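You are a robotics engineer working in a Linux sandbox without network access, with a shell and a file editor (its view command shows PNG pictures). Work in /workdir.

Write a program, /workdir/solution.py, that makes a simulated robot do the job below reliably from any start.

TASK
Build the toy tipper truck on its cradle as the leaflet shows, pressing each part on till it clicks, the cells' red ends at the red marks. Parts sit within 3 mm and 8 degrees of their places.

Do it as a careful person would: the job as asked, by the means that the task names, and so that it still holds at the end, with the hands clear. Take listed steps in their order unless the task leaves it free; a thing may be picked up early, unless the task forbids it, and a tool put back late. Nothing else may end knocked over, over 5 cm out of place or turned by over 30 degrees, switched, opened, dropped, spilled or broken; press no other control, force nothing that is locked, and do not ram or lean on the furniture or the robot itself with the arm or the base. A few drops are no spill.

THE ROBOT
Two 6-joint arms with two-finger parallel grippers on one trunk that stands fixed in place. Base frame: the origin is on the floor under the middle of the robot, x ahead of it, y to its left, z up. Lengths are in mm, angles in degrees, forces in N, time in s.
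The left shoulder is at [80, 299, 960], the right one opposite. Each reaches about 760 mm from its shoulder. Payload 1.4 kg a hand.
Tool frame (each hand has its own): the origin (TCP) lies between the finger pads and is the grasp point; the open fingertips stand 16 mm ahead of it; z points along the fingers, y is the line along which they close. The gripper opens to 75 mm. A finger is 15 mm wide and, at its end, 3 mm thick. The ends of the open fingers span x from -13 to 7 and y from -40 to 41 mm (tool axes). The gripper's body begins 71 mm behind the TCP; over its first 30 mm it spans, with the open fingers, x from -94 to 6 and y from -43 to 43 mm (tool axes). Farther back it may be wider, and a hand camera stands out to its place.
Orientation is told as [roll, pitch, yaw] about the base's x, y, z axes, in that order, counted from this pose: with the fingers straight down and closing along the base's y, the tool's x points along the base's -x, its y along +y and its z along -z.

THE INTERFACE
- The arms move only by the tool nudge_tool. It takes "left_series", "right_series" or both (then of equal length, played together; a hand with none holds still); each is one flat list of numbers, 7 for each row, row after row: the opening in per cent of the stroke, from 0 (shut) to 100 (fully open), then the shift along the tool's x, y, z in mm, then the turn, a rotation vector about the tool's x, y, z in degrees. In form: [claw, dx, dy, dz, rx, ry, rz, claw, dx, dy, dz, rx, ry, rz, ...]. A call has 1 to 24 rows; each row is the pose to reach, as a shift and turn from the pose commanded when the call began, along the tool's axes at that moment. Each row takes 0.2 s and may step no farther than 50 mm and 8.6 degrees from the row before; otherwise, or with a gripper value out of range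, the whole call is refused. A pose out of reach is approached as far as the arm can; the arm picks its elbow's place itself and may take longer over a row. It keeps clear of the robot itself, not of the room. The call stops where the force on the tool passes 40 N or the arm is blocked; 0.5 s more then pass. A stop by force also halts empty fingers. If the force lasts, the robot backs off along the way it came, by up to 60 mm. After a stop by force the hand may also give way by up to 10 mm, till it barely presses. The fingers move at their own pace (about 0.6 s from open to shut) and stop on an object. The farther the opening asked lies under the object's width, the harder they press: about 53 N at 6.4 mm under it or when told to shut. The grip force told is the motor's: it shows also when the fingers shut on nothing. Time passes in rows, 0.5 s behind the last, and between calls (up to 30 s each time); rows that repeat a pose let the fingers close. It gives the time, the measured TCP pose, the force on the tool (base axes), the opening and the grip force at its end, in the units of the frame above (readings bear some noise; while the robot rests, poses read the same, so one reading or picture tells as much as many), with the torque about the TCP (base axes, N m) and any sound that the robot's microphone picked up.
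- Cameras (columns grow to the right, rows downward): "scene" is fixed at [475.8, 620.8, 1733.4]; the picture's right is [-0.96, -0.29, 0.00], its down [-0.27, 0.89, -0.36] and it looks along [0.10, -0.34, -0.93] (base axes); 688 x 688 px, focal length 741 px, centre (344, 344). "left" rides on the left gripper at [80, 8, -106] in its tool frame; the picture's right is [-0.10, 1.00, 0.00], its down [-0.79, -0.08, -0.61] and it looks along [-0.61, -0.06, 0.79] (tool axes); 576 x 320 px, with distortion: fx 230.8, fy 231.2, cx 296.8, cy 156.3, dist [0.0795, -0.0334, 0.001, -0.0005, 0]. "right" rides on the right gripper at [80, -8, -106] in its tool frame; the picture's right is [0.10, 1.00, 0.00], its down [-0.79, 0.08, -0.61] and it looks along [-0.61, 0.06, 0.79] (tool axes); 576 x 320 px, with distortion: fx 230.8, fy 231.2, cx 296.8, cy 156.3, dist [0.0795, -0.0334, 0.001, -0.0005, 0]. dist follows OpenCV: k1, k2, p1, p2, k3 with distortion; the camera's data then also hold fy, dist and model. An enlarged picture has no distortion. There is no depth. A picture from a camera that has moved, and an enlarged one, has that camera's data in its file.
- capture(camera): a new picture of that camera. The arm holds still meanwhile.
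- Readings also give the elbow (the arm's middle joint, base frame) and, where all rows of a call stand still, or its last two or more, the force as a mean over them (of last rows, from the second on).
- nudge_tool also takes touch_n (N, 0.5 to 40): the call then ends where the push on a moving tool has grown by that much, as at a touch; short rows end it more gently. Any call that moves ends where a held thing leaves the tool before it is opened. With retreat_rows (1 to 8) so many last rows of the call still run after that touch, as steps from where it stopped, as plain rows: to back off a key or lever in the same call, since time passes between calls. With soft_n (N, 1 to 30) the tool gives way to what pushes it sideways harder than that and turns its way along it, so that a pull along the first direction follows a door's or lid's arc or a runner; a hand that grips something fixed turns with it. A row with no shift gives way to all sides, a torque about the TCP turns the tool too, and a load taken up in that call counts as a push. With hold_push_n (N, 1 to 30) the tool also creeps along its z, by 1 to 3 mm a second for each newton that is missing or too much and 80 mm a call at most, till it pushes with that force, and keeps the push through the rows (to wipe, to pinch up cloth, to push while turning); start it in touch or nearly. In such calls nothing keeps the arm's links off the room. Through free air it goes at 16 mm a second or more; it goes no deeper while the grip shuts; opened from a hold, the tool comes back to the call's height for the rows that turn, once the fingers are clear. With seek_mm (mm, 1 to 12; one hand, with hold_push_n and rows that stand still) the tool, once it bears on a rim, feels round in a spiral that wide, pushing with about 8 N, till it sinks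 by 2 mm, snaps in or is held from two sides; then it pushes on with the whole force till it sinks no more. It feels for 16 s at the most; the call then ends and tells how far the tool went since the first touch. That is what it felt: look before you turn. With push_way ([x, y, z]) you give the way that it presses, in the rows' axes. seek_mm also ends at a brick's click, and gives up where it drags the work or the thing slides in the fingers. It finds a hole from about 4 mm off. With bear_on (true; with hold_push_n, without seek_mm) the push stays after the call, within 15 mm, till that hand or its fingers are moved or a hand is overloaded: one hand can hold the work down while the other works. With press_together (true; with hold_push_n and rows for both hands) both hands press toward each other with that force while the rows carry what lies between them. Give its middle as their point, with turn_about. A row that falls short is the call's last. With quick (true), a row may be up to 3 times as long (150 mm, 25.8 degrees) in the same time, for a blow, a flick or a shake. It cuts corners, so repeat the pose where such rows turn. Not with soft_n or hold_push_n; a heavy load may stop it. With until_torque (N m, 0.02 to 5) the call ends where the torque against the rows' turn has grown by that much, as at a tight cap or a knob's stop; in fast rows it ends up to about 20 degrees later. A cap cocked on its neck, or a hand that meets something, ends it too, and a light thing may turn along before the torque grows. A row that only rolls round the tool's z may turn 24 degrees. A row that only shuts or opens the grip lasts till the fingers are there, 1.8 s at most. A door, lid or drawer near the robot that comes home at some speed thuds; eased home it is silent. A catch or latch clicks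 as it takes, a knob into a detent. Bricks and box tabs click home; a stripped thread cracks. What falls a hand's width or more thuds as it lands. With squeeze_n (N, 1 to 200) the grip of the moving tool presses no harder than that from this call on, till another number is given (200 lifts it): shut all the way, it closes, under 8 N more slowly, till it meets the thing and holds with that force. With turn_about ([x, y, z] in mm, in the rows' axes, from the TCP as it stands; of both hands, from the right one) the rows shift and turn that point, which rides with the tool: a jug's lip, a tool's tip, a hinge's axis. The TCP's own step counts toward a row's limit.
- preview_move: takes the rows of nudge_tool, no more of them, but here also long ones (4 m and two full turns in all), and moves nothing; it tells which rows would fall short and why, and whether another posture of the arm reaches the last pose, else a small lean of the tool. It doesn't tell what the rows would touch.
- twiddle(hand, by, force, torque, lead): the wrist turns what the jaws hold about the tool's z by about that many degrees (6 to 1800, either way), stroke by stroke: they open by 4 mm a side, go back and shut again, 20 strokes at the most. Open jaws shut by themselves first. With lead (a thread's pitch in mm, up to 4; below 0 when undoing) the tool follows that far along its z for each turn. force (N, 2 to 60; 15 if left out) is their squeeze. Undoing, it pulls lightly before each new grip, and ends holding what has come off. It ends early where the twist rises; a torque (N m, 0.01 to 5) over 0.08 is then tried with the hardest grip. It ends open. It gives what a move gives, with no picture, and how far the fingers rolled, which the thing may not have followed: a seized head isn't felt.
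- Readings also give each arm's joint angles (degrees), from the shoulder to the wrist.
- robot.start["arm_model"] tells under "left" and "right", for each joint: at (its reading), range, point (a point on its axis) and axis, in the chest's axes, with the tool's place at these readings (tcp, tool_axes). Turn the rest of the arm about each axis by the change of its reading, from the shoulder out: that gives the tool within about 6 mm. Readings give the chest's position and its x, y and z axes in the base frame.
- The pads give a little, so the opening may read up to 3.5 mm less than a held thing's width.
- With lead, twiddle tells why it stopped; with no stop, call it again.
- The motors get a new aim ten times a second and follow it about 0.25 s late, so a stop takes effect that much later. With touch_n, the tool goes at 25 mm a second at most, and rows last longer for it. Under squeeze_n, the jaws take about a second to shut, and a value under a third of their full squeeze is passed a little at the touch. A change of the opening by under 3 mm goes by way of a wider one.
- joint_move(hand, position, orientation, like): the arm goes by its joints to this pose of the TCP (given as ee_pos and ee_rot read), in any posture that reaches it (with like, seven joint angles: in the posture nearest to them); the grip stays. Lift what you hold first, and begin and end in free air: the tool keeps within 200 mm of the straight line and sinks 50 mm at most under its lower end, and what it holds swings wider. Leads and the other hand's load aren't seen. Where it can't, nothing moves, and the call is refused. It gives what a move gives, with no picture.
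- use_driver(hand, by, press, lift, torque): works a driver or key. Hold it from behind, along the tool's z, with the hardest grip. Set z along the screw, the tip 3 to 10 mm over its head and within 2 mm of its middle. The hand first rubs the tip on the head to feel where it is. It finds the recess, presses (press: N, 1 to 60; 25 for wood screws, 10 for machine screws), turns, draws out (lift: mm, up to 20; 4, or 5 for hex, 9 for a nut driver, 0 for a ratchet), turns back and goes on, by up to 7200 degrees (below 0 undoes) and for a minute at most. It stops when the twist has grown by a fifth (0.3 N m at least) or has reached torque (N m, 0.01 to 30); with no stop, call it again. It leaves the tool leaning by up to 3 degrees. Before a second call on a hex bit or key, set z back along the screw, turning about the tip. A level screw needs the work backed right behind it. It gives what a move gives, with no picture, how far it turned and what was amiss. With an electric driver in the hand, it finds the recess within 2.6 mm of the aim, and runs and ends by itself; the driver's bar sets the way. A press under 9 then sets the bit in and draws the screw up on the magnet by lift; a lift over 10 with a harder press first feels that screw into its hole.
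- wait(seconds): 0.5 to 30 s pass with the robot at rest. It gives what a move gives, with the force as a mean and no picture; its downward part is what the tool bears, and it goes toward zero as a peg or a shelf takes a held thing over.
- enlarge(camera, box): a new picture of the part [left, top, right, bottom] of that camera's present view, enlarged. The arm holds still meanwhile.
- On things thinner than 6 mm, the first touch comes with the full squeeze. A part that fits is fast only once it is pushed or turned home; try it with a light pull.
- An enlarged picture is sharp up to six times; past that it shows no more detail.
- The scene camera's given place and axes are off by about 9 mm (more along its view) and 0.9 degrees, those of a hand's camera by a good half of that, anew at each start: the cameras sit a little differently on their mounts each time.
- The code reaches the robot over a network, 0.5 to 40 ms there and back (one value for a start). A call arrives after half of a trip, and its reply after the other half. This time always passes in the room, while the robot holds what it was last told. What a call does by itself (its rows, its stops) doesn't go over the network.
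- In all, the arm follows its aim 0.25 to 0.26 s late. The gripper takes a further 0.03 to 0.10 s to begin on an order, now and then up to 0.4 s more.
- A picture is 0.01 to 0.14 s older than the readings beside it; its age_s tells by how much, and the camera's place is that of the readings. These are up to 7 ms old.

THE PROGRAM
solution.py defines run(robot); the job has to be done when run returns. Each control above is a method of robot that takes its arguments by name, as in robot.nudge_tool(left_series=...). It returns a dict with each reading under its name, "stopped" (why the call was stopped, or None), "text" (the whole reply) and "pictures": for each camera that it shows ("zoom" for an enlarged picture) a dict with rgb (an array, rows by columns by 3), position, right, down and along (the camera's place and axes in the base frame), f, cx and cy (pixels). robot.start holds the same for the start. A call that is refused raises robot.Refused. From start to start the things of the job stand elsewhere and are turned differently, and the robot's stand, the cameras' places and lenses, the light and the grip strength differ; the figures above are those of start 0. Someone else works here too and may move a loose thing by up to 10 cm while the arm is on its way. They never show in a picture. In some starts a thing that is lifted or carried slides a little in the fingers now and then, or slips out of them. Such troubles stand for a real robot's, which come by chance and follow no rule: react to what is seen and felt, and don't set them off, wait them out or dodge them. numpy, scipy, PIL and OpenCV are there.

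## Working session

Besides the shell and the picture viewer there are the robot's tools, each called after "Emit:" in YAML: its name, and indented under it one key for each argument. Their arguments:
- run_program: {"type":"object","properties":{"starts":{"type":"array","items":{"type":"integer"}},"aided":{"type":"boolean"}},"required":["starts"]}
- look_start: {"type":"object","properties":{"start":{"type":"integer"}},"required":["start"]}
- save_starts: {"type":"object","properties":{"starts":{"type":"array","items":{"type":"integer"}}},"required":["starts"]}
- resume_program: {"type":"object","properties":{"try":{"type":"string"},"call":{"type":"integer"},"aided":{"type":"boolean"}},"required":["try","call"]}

Start 0 reads:
clock: 0.0
left_ee_pos: [272.4, 286.1, 1027.0]
left_ee_rot: [0.3, 0.1, 0.0]
left_wrist_force: [-0.5, -0.2, 0.5]
left_wrist_torque: [0.01, 0.01, -0.04]
left_width: 74.9
left_grip_force: 0.1
left_joint angles: [3.3, -2.4, 0.0, 96.3, 86.2, 90.3, 3.3]
left_elbow: [69.8, 297.9, 1222.4]
right_ee_pos: [272.1, -17.7, 982.6]
right_ee_rot: [0.5, 0.0, 0.1]
right_wrist_force: [0.4, 0.3, -0.5]
right_wrist_torque: [0.02, 0.01, -0.01]
right_width: 75.1
right_grip_force: 0.0
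right_joint angles: [47.7, 24.2, 0.0, 74.5, 80.9, 89.7, 47.6]
right_elbow: [144.0, -206.5, 1199.9]
chest position: [-0.2, 0.1, 960.0]
chest axes: [[1.0, 0.0, 0.0], [0.0, 1.0, 0.0], [0.0, 0.0, 1.0]]
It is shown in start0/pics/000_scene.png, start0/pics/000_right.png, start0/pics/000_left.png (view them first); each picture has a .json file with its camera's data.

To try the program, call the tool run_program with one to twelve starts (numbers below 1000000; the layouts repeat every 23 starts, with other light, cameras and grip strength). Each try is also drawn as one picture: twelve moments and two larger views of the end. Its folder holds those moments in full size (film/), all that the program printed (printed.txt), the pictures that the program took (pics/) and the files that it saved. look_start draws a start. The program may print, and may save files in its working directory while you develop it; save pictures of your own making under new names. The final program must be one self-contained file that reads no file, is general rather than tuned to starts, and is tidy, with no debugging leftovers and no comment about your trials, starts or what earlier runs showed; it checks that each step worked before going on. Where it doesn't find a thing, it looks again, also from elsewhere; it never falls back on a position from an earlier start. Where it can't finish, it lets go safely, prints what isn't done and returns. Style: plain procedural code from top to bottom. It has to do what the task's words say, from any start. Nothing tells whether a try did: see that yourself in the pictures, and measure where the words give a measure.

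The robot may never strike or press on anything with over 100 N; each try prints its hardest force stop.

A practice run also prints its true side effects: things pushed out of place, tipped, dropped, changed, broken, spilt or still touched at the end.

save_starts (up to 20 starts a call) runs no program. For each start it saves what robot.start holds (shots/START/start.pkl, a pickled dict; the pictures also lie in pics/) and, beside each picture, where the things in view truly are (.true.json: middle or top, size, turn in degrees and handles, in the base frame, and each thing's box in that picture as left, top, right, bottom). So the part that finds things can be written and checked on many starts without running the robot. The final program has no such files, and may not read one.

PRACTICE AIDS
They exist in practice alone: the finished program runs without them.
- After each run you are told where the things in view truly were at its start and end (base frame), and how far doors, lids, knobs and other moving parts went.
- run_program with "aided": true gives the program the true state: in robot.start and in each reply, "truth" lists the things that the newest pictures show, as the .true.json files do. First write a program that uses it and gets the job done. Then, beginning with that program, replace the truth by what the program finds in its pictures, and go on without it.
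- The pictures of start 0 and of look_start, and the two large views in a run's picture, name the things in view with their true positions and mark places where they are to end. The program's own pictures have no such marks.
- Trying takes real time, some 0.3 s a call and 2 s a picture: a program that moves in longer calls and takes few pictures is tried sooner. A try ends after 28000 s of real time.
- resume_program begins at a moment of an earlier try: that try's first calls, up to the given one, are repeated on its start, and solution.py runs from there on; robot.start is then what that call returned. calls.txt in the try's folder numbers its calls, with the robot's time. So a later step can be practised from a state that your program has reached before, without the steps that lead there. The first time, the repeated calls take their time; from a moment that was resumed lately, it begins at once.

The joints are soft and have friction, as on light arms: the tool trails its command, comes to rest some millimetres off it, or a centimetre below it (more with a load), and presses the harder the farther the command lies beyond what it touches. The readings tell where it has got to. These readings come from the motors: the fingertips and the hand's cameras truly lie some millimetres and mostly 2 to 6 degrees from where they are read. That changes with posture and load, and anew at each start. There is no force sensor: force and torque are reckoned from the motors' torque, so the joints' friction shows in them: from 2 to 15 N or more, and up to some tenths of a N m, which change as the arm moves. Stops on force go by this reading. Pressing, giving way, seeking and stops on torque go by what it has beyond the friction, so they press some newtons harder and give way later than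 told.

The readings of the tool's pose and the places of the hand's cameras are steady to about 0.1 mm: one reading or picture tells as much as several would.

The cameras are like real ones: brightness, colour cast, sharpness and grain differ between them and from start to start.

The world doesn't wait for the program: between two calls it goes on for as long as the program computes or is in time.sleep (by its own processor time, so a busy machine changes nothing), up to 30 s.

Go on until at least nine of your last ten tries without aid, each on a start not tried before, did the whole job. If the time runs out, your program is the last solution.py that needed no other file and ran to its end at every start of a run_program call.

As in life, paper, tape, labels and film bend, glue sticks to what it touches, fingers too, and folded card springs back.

```bash
cd /workdir; ls -laR . | head -50; cat start0/pics/*.json; nproc; free -g; python3 --version
```

```text
.:
total 16
drwxr-xr-x  4 agent agent 4096 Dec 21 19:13 .
drwxr-xr-x 22 root  root  4096 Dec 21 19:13 ..
drwxr-xr-x  2 agent agent 4096 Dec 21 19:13 pics
drwxr-xr-x  3 agent agent 4096 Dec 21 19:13 start0

./pics:
total 8
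drwxr-xr-x 2 agent agent 4096 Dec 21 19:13 .
drwxr-xr-x 4 agent agent 4096 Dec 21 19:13 ..

./start0:
total 12
drwxr-xr-x 3 agent agent 4096 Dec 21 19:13 .
drwxr-xr-x 4 agent agent 4096 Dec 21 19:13 ..
drwxr-xr-x 2 agent agent 4096 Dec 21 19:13 pics

./start0/pics:
total 1224
drwxr-xr-x 2 agent agent   4096 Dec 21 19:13 .
drwxr-xr-x 3 agent agent   4096 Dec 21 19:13 ..
-rw-r--r-- 1 agent agent    274 Jan  1  1970 000_left.json
-rw-r--r-- 1 agent agent 263659 Jan  1  1970 000_left.png
-rw-r--r-- 1 agent agent    274 Jan  1  1970 000_right.json
-rw-r--r-- 1 agent agent 283664 Jan  1  1970 000_right.png
-rw-r--r-- 1 agent agent    197 Jan  1  1970 000_scene.json
-rw-r--r-- 1 agent agent 679835 Jan  1  1970 000_scene.png
{"position": [193.1, 293.3, 1133.1], "right": [0.0963, 0.9953, 0.0049], "down": [0.7883, -0.0793, 0.6102], "along": [0.6077, -0.0549, -0.7923], "f": 230.8, "cx": 296.8, "cy": 156.3, "fy": 231.2, "dist": [0.0795, -0.0334, 0.001, -0.0005, 0], "model": "radial", "age_s": 0.04}{"position": [192.6, -26.6, 1088.5], "right": [-0.1007, 0.9948, 0.0084], "down": [0.7871, 0.0745, 0.6122], "along": [0.6085, 0.0683, -0.7907], "f": 230.8, "cx": 296.8, "cy": 156.3, "fy": 231.2, "dist": [0.0795, -0.0334, 0.001, -0.0005, 0], "model": "radial", "age_s": 0.045}{"position": [475.8, 620.8, 1733.4], "right": [-0.9568, -0.2907, 0.0], "down": [-0.2713, 0.8927, -0.3597], "along": [0.1046, -0.3442, -0.9331], "f": 741.0, "cx": 344.0, "cy": 344.0, "age_s": 0.027}2
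               total        used        free      shared  buff/cache   available
Mem:               3           0           3           0           0           3
Swap:              0           0           0
Python 3.13.15
```

View /workdir/start0/pics/000_scene.png

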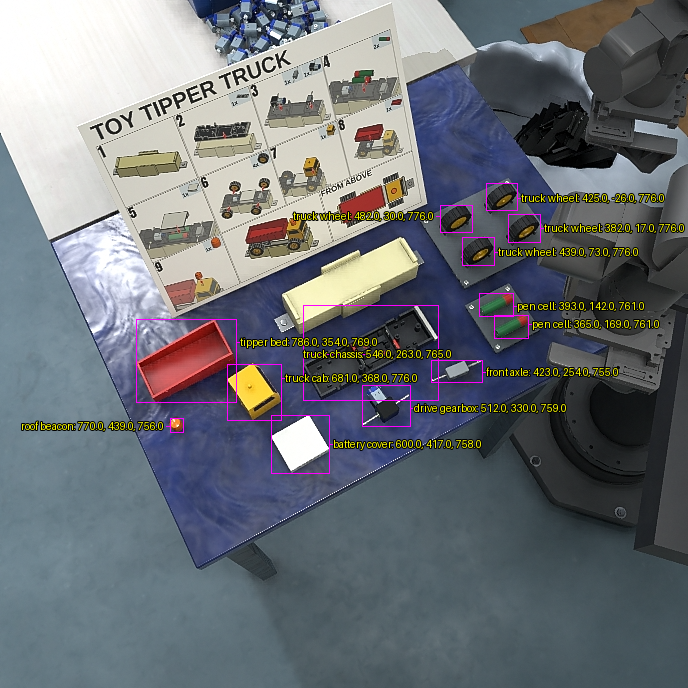

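View /workdir/start0/pics/000_right.png

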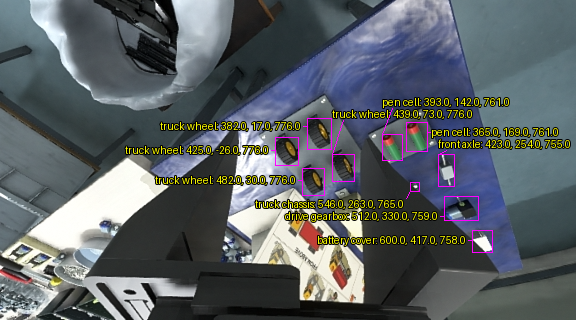

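View /workdir/start0/pics/000_left.png

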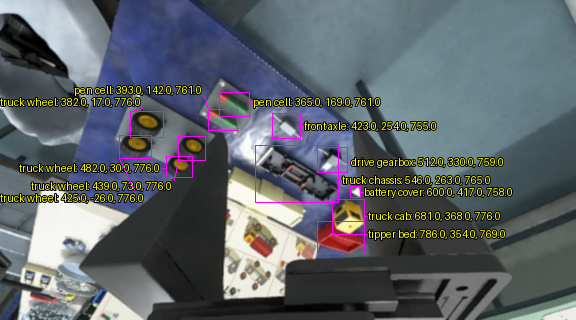

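Emit:
save_starts:
  starts: [0,1,2,3,4,5,6,7,8,9,10,11]

```text
shots/0: start.pkl, pics/000_scene.true.json, pics/000_right.true.json, pics/000_left.true.json
shots/1: start.pkl, pics/000_scene.true.json, pics/000_right.true.json, pics/000_left.true.json
shots/2: start.pkl, pics/000_scene.true.json, pics/000_right.true.json, pics/000_left.true.json
shots/3: start.pkl, pics/000_scene.true.json, pics/000_right.true.json, pics/000_left.true.json
shots/4: start.pkl, pics/000_scene.true.json, pics/000_right.true.json, pics/000_left.true.json
shots/5: start.pkl, pics/000_scene.true.json, pics/000_right.true.json, pics/000_left.true.json
shots/6: start.pkl, pics/000_scene.true.json, pics/000_right.true.json, pics/000_left.true.json
shots/7: start.pkl, pics/000_scene.true.json, pics/000_right.true.json, pics/000_left.true.json
shots/8: start.pkl, pics/000_scene.true.json, pics/000_right.true.json, pics/000_left.true.json
shots/9: start.pkl, pics/000_scene.true.json, pics/000_right.true.json, pics/000_left.true.json
shots/10: start.pkl, pics/000_scene.true.json, pics/000_right.true.json, pics/000_left.true.json
shots/11: start.pkl, pics/000_scene.true.json, pics/000_right.true.json, pics/000_left.true.json
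```

```bash
cd /workdir; cat > solution.py <<'EOF'
def run(robot):
    print({k:v for k,v in robot.start.items() if k not in ('pictures',)})
    for box in ([70,0,430,330],[90,100,210,220],[170,80,290,200],[250,50,370,170],[320,20,440,140],[120,180,240,300],[190,150,310,270],[250,110,370,230],[320,80,440,200],[140,220,260,340],[220,190,340,310],[310,150,430,270],
       [270,220,430,380],[295,280,445,430],[420,175,550,305],[455,275,545,365],[355,340,490,440],[130,310,340,480]):
        r=robot.enlarge(camera="scene", box=box)
        print(r['text'])
EOF
```

```text
(no output)
```

Emit:
run_program:
  starts: [0]
  aided: true

```text
start 0: the program ran to its end; ended at 1 s after 18 calls; force stops 0; side effects: none; picture: runs/002_start0/film.png
truly, at the start (base frame, mm): truck chassis middle [546.0, 263.0, 765.0], turned -135.0 degrees; drive gearbox middle [512.0, 330.0, 759.0], turned -40.0 degrees; front axle middle [423.0, 254.0, 755.0], turned -51.0 degrees; truck wheel middle [439.0, 73.0, 776.0], turned -135.0 degrees; truck wheel middle [382.0, 17.0, 776.0], turned -135.0 degrees; truck wheel middle [482.0, 30.0, 776.0], turned -135.0 degrees; truck wheel middle [425.0, -26.0, 776.0], turned -135.0 degrees; pen cell middle [365.0, 169.0, 761.0], turned -135.0 degrees; pen cell middle [393.0, 142.0, 761.0], turned -135.0 degrees; battery cover middle [600.0, 417.0, 758.0], turned -133.0 degrees; truck cab middle [681.0, 368.0, 776.0], turned -128.0 degrees; roof beacon middle [770.0, 439.0, 756.0], turned -136.0 degrees; tipper bed middle [786.0, 354.0, 769.0], turned -135.0 degrees
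truly, at the end (base frame, mm): truck chassis middle [546.0, 263.0, 765.0], turned -135.0 degrees; drive gearbox middle [512.0, 330.0, 759.0], turned -40.0 degrees; front axle middle [423.0, 254.0, 755.0], turned -51.0 degrees; truck wheel middle [439.0, 73.0, 776.0], turned -135.0 degrees; truck wheel middle [382.0, 17.0, 776.0], turned -135.0 degrees; truck wheel middle [482.0, 30.0, 776.0], turned -135.0 degrees; truck wheel middle [425.0, -26.0, 776.0], turned -135.0 degrees; pen cell middle [365.0, 169.0, 761.0], turned -135.0 degrees; pen cell middle [393.0, 142.0, 761.0], turned -135.0 degrees; battery cover middle [600.0, 417.0, 758.0], turned -133.0 degrees; truck cab middle [681.0, 368.0, 776.0], turned -128.0 degrees; roof beacon middle [770.0, 439.0, 756.0], turned -136.0 degrees; tipper bed middle [786.0, 354.0, 769.0], turned -135.0 degrees
': 'roof beacon', 'centre': [770.0, 439.0, 756.0], 'size': [16.0, 16.0, 17.0], 'yaw': -136.0, 'tilt': 0, 'foot_top_z': [748.0, 765.0]}, {'name': 'tipper bed', 'centre': [786.0, 354.0, 769.0], 'size': [122.0, 58.0, 42.0], 'yaw': -135.0, 'tilt': 0, 'foot_top_z': [748.0, 790.0]}], 'arm_model': {'left': {'at': [3.29, -2.44, 0.0, 96.31, 86.22, 90.31, 3.29], 'range': [[-148.0, 173.0], [-88.0, 118.0], [0.0, 0.0], [2.0, 175.0], [-88.0, 88.0], [2.0, 178.0], [-118.0, 118.0]], 'point': [[60.0, 300.0, -40.9], [80.0, 298.8, 0.0], [80.0, 298.8, 0.0], [68.7, 299.5, 263.8], [316.8, 285.2, 307.1], [356.1, 283.0, 233.0], [316.6, 285.4, 197.8]], 'axis': [[0.0, 0.0, -1.0], [0.0574, 0.9984, 0.0], [0.0, 0.0, 0.0], [0.0574, 0.9984, 0.0], [0.0574, 0.9984, 0.0], [0.9984, -0.0574, -0.0016], [0.0013, -0.0055, 1.0]], 'slides': [False, False, False, False, False, False, False], 'tcp': [272.5, 286.2, 66.9], 'tool_axes': [[-1.0, 0.0, 0.0013], [0.0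, 1.0, 0.0055], [-0.0013, 0.0055, -1.0]]}, 'right': {'at': [47.66, 24.22, 0.0, 74.48, 80.92, 89.67, 47.57], 'range': [[-148.0, 173.0], [-88.0, 118.0], [0.0, 0.0], [2.0, 175.0], [-88.0, 88.0], [2.0, 178.0], [-118.0, 118.0]], 'point': [[60.0, -300.0, -40.9], [73.5, -285.2, 0.0], [73.5, -285.2, 0.0], [146.4, -205.1, 240.8], [315.6, -19.4, 263.0], [342.6, 10.1, 189.3], [316.0, -18.8, 153.7]], 'axis': [[0.0, 0.0, 1.0], [-0.7392, 0.6735, 0.0], [0.0, 0.0, 0.0], [-0.7392, 0.6735, 0.0], [-0.7392, 0.6735, 0.0], [-0.6735, -0.7392, -0.0066], [0.0002, 0.0087, -1.0]], 'slides': [False, False, False, False, False, False, False], 'tcp': [272.0, -17.7, 22.7], 'tool_axes': [[-1.0, -0.0016, -0.0002], [-0.0016, 1.0, 0.0087], [0.0002, 0.0087, -1.0]]}}}
1.91 times; it has an f, cx and cy of its own
5.73 times; it has an f, cx and cy of its own
5.73 times; it has an f, cx and cy of its own
5.73 times; it has an f, cx and cy of its own
5.73 times; it has an f, cx and cy of its own
5.73 times; it has an f, cx and cy of its own
5.73 times; it has an f, cx and cy of its own
5.73 times; it has an f, cx and cy of its own
5.73 times; it has an f, cx and cy of its own
5.73 times; it has an f, cx and cy of its own
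5.73 times; it has an f, cx and cy of its own
5.73 times; it has an f, cx and cy of its own
4.30 times; it has an f, cx and cy of its own
4.59 times; it has an f, cx and cy of its own
5.29 times; it has an f, cx and cy of its own
7.64 times; it has an f, cx and cy of its own
5.10 times; it has an f, cx and cy of its own
3.28 times; it has an f, cx and cy of its own
```

```bash
cd /workdir; ls -R runs | head -80; cat shots/0/pics/000_scene.true.json; echo; cat runs/002_start0/calls.txt; head -c 3000 runs/002_start0/printed.txt
```

```text
runs:
002_start0

runs/002_start0:
calls.txt
film
film.png
pics
printed.txt
solution.py

runs/002_start0/film:
00_0s.png
01_0s.png
02_0s.png
03_0s.png
04_0s.png
05_0s.png
06_1s.png
07_1s.png
08_1s.png
09_1s.png
10_1s.png
11_1s.png

runs/002_start0/pics:
000_left.json
000_left.png
000_right.json
000_right.png
000_scene.json
000_scene.png
001_zoom.json
001_zoom.png
002_zoom.json
002_zoom.png
003_zoom.json
003_zoom.png
004_zoom.json
004_zoom.png
005_zoom.json
005_zoom.png
006_zoom.json
006_zoom.png
007_zoom.json
007_zoom.png
008_zoom.json
008_zoom.png
009_zoom.json
009_zoom.png
010_zoom.json
010_zoom.png
011_zoom.json
011_zoom.png
012_zoom.json
012_zoom.png
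013_zoom.json
013_zoom.png
014_zoom.json
014_zoom.png
015_zoom.json
015_zoom.png
016_zoom.json
016_zoom.png
017_zoom.json
017_zoom.png
018_zoom.json
018_zoom.png
{"time_s": 0.0, "things": [{"name": "truck chassis", "centre": [546.0, 263.0, 765.0], "size": [186.0, 58.0, 34.0], "yaw": -135.0, "tilt": 0, "foot_top_z": [748.0, 782.0], "box": [303, 305, 438, 400]}, {"name": "drive gearbox", "centre": [512.0, 330.0, 759.0], "size": [49.0, 58.0, 23.0], "yaw": -40.0, "tilt": 0, "foot_top_z": [748.0, 771.0], "box": [362, 385, 410, 426]}, {"name": "front axle", "centre": [423.0, 254.0, 755.0], "size": [16.0, 58.0, 14.0], "yaw": -51.0, "tilt": 0, "foot_top_z": [748.0, 762.0], "box": [431, 360, 482, 382]}, {"name": "truck wheel", "centre": [439.0, 73.0, 776.0], "size": [44.0, 44.0, 16.0], "yaw": -135.0, "tilt": 88, "foot_top_z": [754.0, 798.0], "box": [462, 237, 494, 265]}, {"name": "truck wheel", "centre": [382.0, 17.0, 776.0], "size": [44.0, 44.0, 16.0], "yaw": -135.0, "tilt": 88, "foot_top_z": [754.0, 798.0], "box": [508, 214, 540, 242]}, {"name": "truck wheel", "centre": [482.0, 30.0, 776.0], "size": [44.0, 44.0, 16.0], "yaw": -135.0, "tilt": 88, "foot_top_z": [754.0, 798.0], "box": [440, 205, 472, 232]}, {"name": "truck wheel", "centre": [425.0, -26.0, 776.0], "size": [44.0, 44.0, 16.0], "yaw": -135.0, "tilt": 88, "foot_top_z": [754.0, 798.0], "box": [486, 183, 517, 210]}, {"name": "pen cell", "centre": [365.0, 169.0, 761.0], "size": [50.0, 14.0, 14.0], "yaw": -135.0, "tilt": 2, "foot_top_z": [754.0, 768.0], "box": [494, 315, 528, 338]}, {"name": "pen cell", "centre": [393.0, 142.0, 761.0], "size": [50.0, 14.0, 14.0], "yaw": -135.0, "tilt": 2, "foot_top_z": [754.0, 768.0], "box": [479, 293, 513, 316]}, {"name": "battery cover", "centre": [600.0, 417.0, 758.0], "size": [58.0, 54.0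, 20.0], "yaw": -133.0, "tilt": 0, "foot_top_z": [748.0, 767.0], "box": [271, 415, 329, 473]}, {"name": "truck cab", "centre": [681.0, 368.0, 776.0], "size": [48.0, 52.0, 56.0], "yaw": -128.0, "tilt": 0, "foot_top_z": [748.0, 804.0], "box": [227, 364, 281, 420]}, {"name": "roof beacon", "centre": [770.0, 439.0, 756.0], "size": [16.0, 16.0, 17.0], "yaw": -136.0, "tilt": 0, "foot_top_z": [748.0, 765.0], "box": [170, 418, 183, 432]}, {"name": "tipper bed", "centre": [786.0, 354.0, 769.0], "size": [122.0, 58.0, 42.0], "yaw": -135.0, "tilt": 0, "foot_top_z": [748.0, 790.0], "box": [136, 319, 236, 402]}]}
1 0.1 s enlarge
2 0.1 s enlarge
3 0.2 s enlarge
4 0.2 s enlarge
5 0.2 s enlarge
6 0.3 s enlarge
7 0.3 s enlarge
8 0.4 s enlarge
9 0.4 s enlarge
10 0.5 s enlarge
11 0.5 s enlarge
12 0.6 s enlarge
13 0.6 s enlarge
14 0.6 s enlarge
15 0.7 s enlarge
16 0.7 s enlarge
17 0.8 s enlarge
18 0.8 s enlarge
{'stopped': None, 'text': 'clock: 0.0\nleft_ee_pos: [272.4, 286.1, 1027.0]\nleft_ee_rot: [0.3, 0.1, 0.0]\nleft_wrist_force: [-0.5, -0.2, 0.5]\nleft_wrist_torque: [0.01, 0.01, -0.04]\nleft_width: 74.9\nleft_grip_force: 0.1\nleft_joint angles: [3.3, -2.4, 0.0, 96.3, 86.2, 90.3, 3.3]\nleft_elbow: [69.8, 297.9, 1222.4]\nright_ee_pos: [272.1, -17.7, 982.6]\nright_ee_rot: [0.5, 0.0, 0.1]\nright_wrist_force: [0.4, 0.3, -0.5]\nright_wrist_torque: [0.02, 0.01, -0.01]\nright_width: 75.1\nright_grip_force: 0.0\nright_joint angles: [47.7, 24.2, 0.0, 74.5, 80.9, 89.7, 47.6]\nright_elbow: [144.0, -206.5, 1199.9]\nchest position: [-0.2, 0.1, 960.0]\nchest axes: [[1.0, 0.0, 0.0], [0.0, 1.0, 0.0], [0.0, 0.0, 1.0]]', 'clock': 0.0, 'left_ee_pos': [272.4, 286.1, 1027.0], 'left_ee_rot': [0.3, 0.1, 0.0], 'left_wrist_force': [-0.5, -0.2, 0.5], 'left_wrist_torque': [0.01, 0.01, -0.04], 'left_width': 74.9, 'left_grip_force':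 0.1, 'left_joint angles': [3.3, -2.4, 0.0, 96.3, 86.2, 90.3, 3.3], 'left_elbow': [69.8, 297.9, 1222.4], 'right_ee_pos': [272.1, -17.7, 982.6], 'right_ee_rot': [0.5, 0.0, 0.1], 'right_wrist_force': [0.4, 0.3, -0.5], 'right_wrist_torque': [0.02, 0.01, -0.01], 'right_width': 75.1, 'right_grip_force': 0.0, 'right_joint angles': [47.7, 24.2, 0.0, 74.5, 80.9, 89.7, 47.6], 'right_elbow': [144.0, -206.5, 1199.9], 'chest position': [-0.2, 0.1, 960.0], 'chest axes': [[1.0, 0.0, 0.0], [0.0, 1.0, 0.0], [0.0, 0.0, 1.0]], 'truth': [{'name': 'truck chassis', 'centre': [546.0, 263.0, 765.0], 'size': [186.0, 58.0, 34.0], 'yaw': -135.0, 'tilt': 0, 'foot_top_z': [748.0, 782.0]}, {'name': 'drive gearbox', 'centre': [512.0, 330.0, 759.0], 'size': [49.0, 58.0, 23.0], 'yaw': -40.0, 'tilt': 0, 'foot_top_z': [748.0, 771.0]}, {'name': 'front axle', 'centre': [423.0, 254.0, 755.0], 'size': [16.0, 58.0, 14.0], 'yaw': -51.0, 'tilt': 0, 'foot_top_z': [748.0, 762.0]}, {'name': 'truck wheel', 'centre': [439.0, 73.0, 776.0], 'size': [44.0, 44.0, 16.0], 'yaw': -135.0, 'tilt': 88, 'foot_top_z': [754.0, 798.0]}, {'name': 'truck wheel', 'centre': [382.0, 17.0, 776.0], 'size': [44.0, 44.0, 16.0], 'yaw': -135.0, 'tilt': 88, 'foot_top_z': [754.0, 798.0]}, {'name': 'truck wheel', 'centre': [482.0, 30.0, 776.0], 'size': [44.0, 44.0, 16.0], 'yaw': -135.0, 'tilt': 88, 'foot_top_z': [754.0, 798.0]}, {'name': 'truck wheel', 'centre': [425.0, -26.0, 776.0], 'size': [44.0, 44.0, 16.0], 'yaw': -135.0, 'tilt': 88, 'foot_top_z': [754.0, 798.0]}, {'name': 'pen cell', 'centre': [365.0, 169.0, 761.0], 'size': [50.0, 14.0, 14.0], 'yaw': -135.0, 'tilt': 2, 'foot_top_z': [754.0, 768.0]}, {'name': 'pen cell', 'centre': [393.0, 142.0, 761.0], 'size': [50.0, 14.0, 14.0], 'yaw': -135.0, 'tilt': 2, 'foot_top_z': [754.0, 768.0]}, {'name':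 'battery cover', 'centre': [600.0, 417.0, 758.0], 'size': [58.0, 54.0, 20.0], 'yaw': -133.0, 'tilt': 0, 'foot_top_z': [748.0, 767.0]}, {'name': 'truck cab', 'centre': [681.0, 368.0, 776.0], 'size': [48.0, 52.0, 56.0], 'yaw': -128.0, 'tilt': 0, 'foot_top_z': [748.0, 804.0]}, {'n
```

View /workdir/runs/002_start0/pics/001_zoom.png

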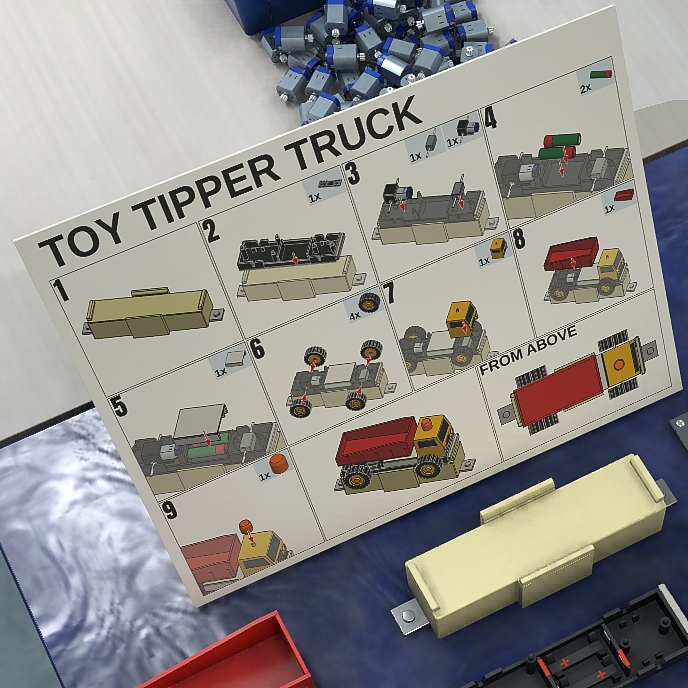

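View /workdir/runs/002_start0/film.png

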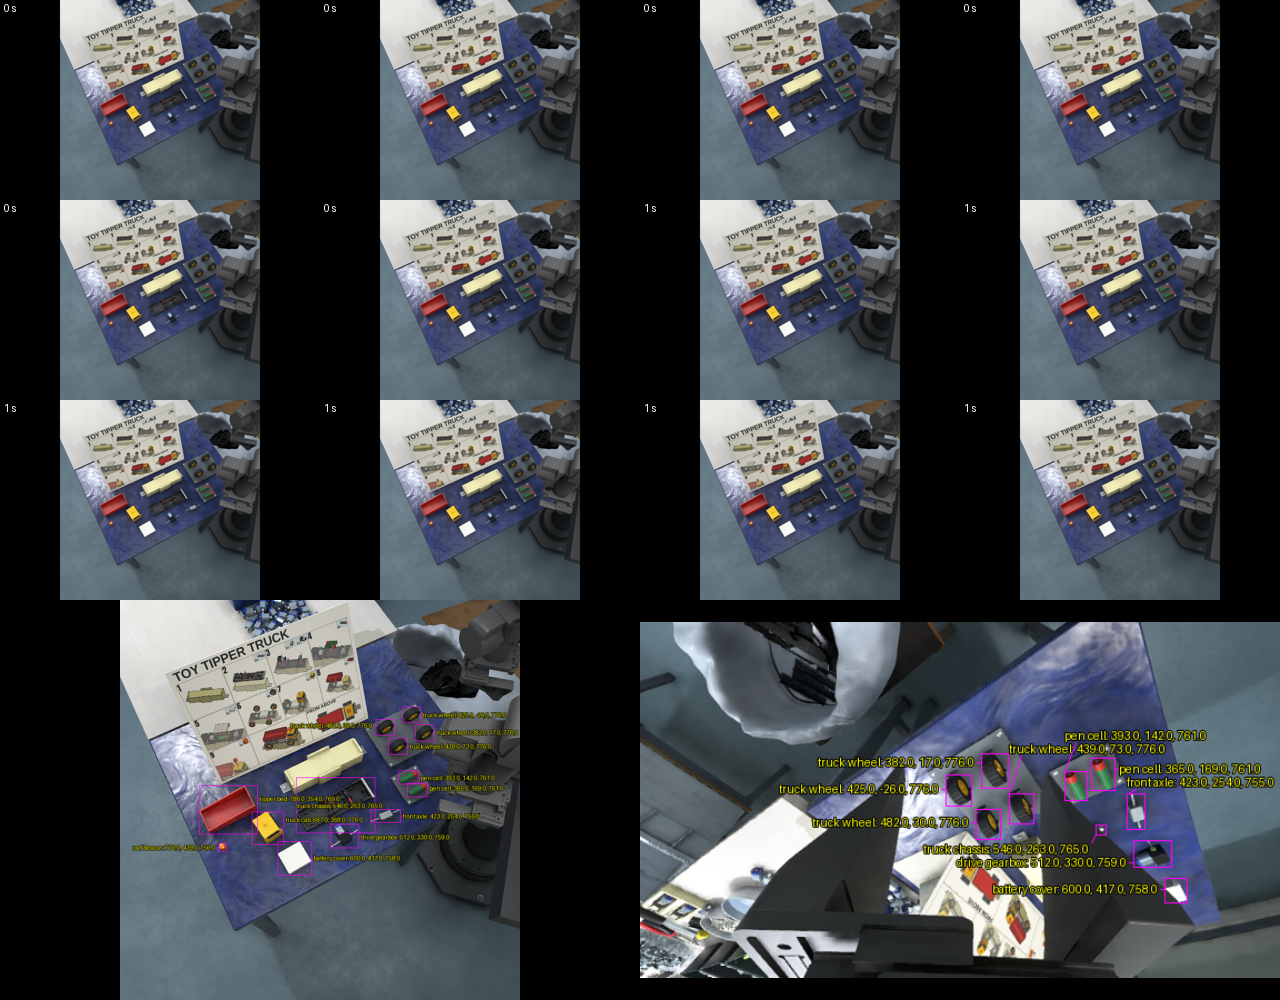

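```bash
cd /workdir; mkdir -p v; cat > mont.py <<'EOF'
import sys
from PIL import Image
def mont(files,out,cols,scale=1.0):
    ims=[Image.open(f).convert('RGB') for f in files]
    ims=[i.resize((int(i.width*scale),int(i.height*scale)),Image.LANCZOS) for i in ims]
    w=max(i.width for i in ims);h=max(i.height for i in ims)
    rows=(len(ims)+cols-1)//cols
    M=Image.new('RGB',(w*cols,h*rows))
    for k,i in enumerate(ims): M.paste(i,((k%cols)*w,(k//cols)*h))
    M.save(out)
if __name__=='__main__':
    mont(sys.argv[4:],sys.argv[1],int(sys.argv[2]),float(sys.argv[3]))
EOF
P=runs/002_start0/pics
python3 mont.py v/a.png 2 1 $P/003_zoom.png $P/004_zoom.png $P/005_zoom.png $P/006_zoom.png
python3 mont.py v/b.png 2 1 $P/007_zoom.png $P/008_zoom.png $P/009_zoom.png $P/010_zoom.png
python3 mont.py v/c.png 2 1 $P/011_zoom.png $P/012_zoom.png $P/013_zoom.png $P/014_zoom.png
python3 mont.py v/d.png 2 1 $P/015_zoom.png $P/016_zoom.png $P/017_zoom.png $P/018_zoom.png
```

```text
(no output)
```

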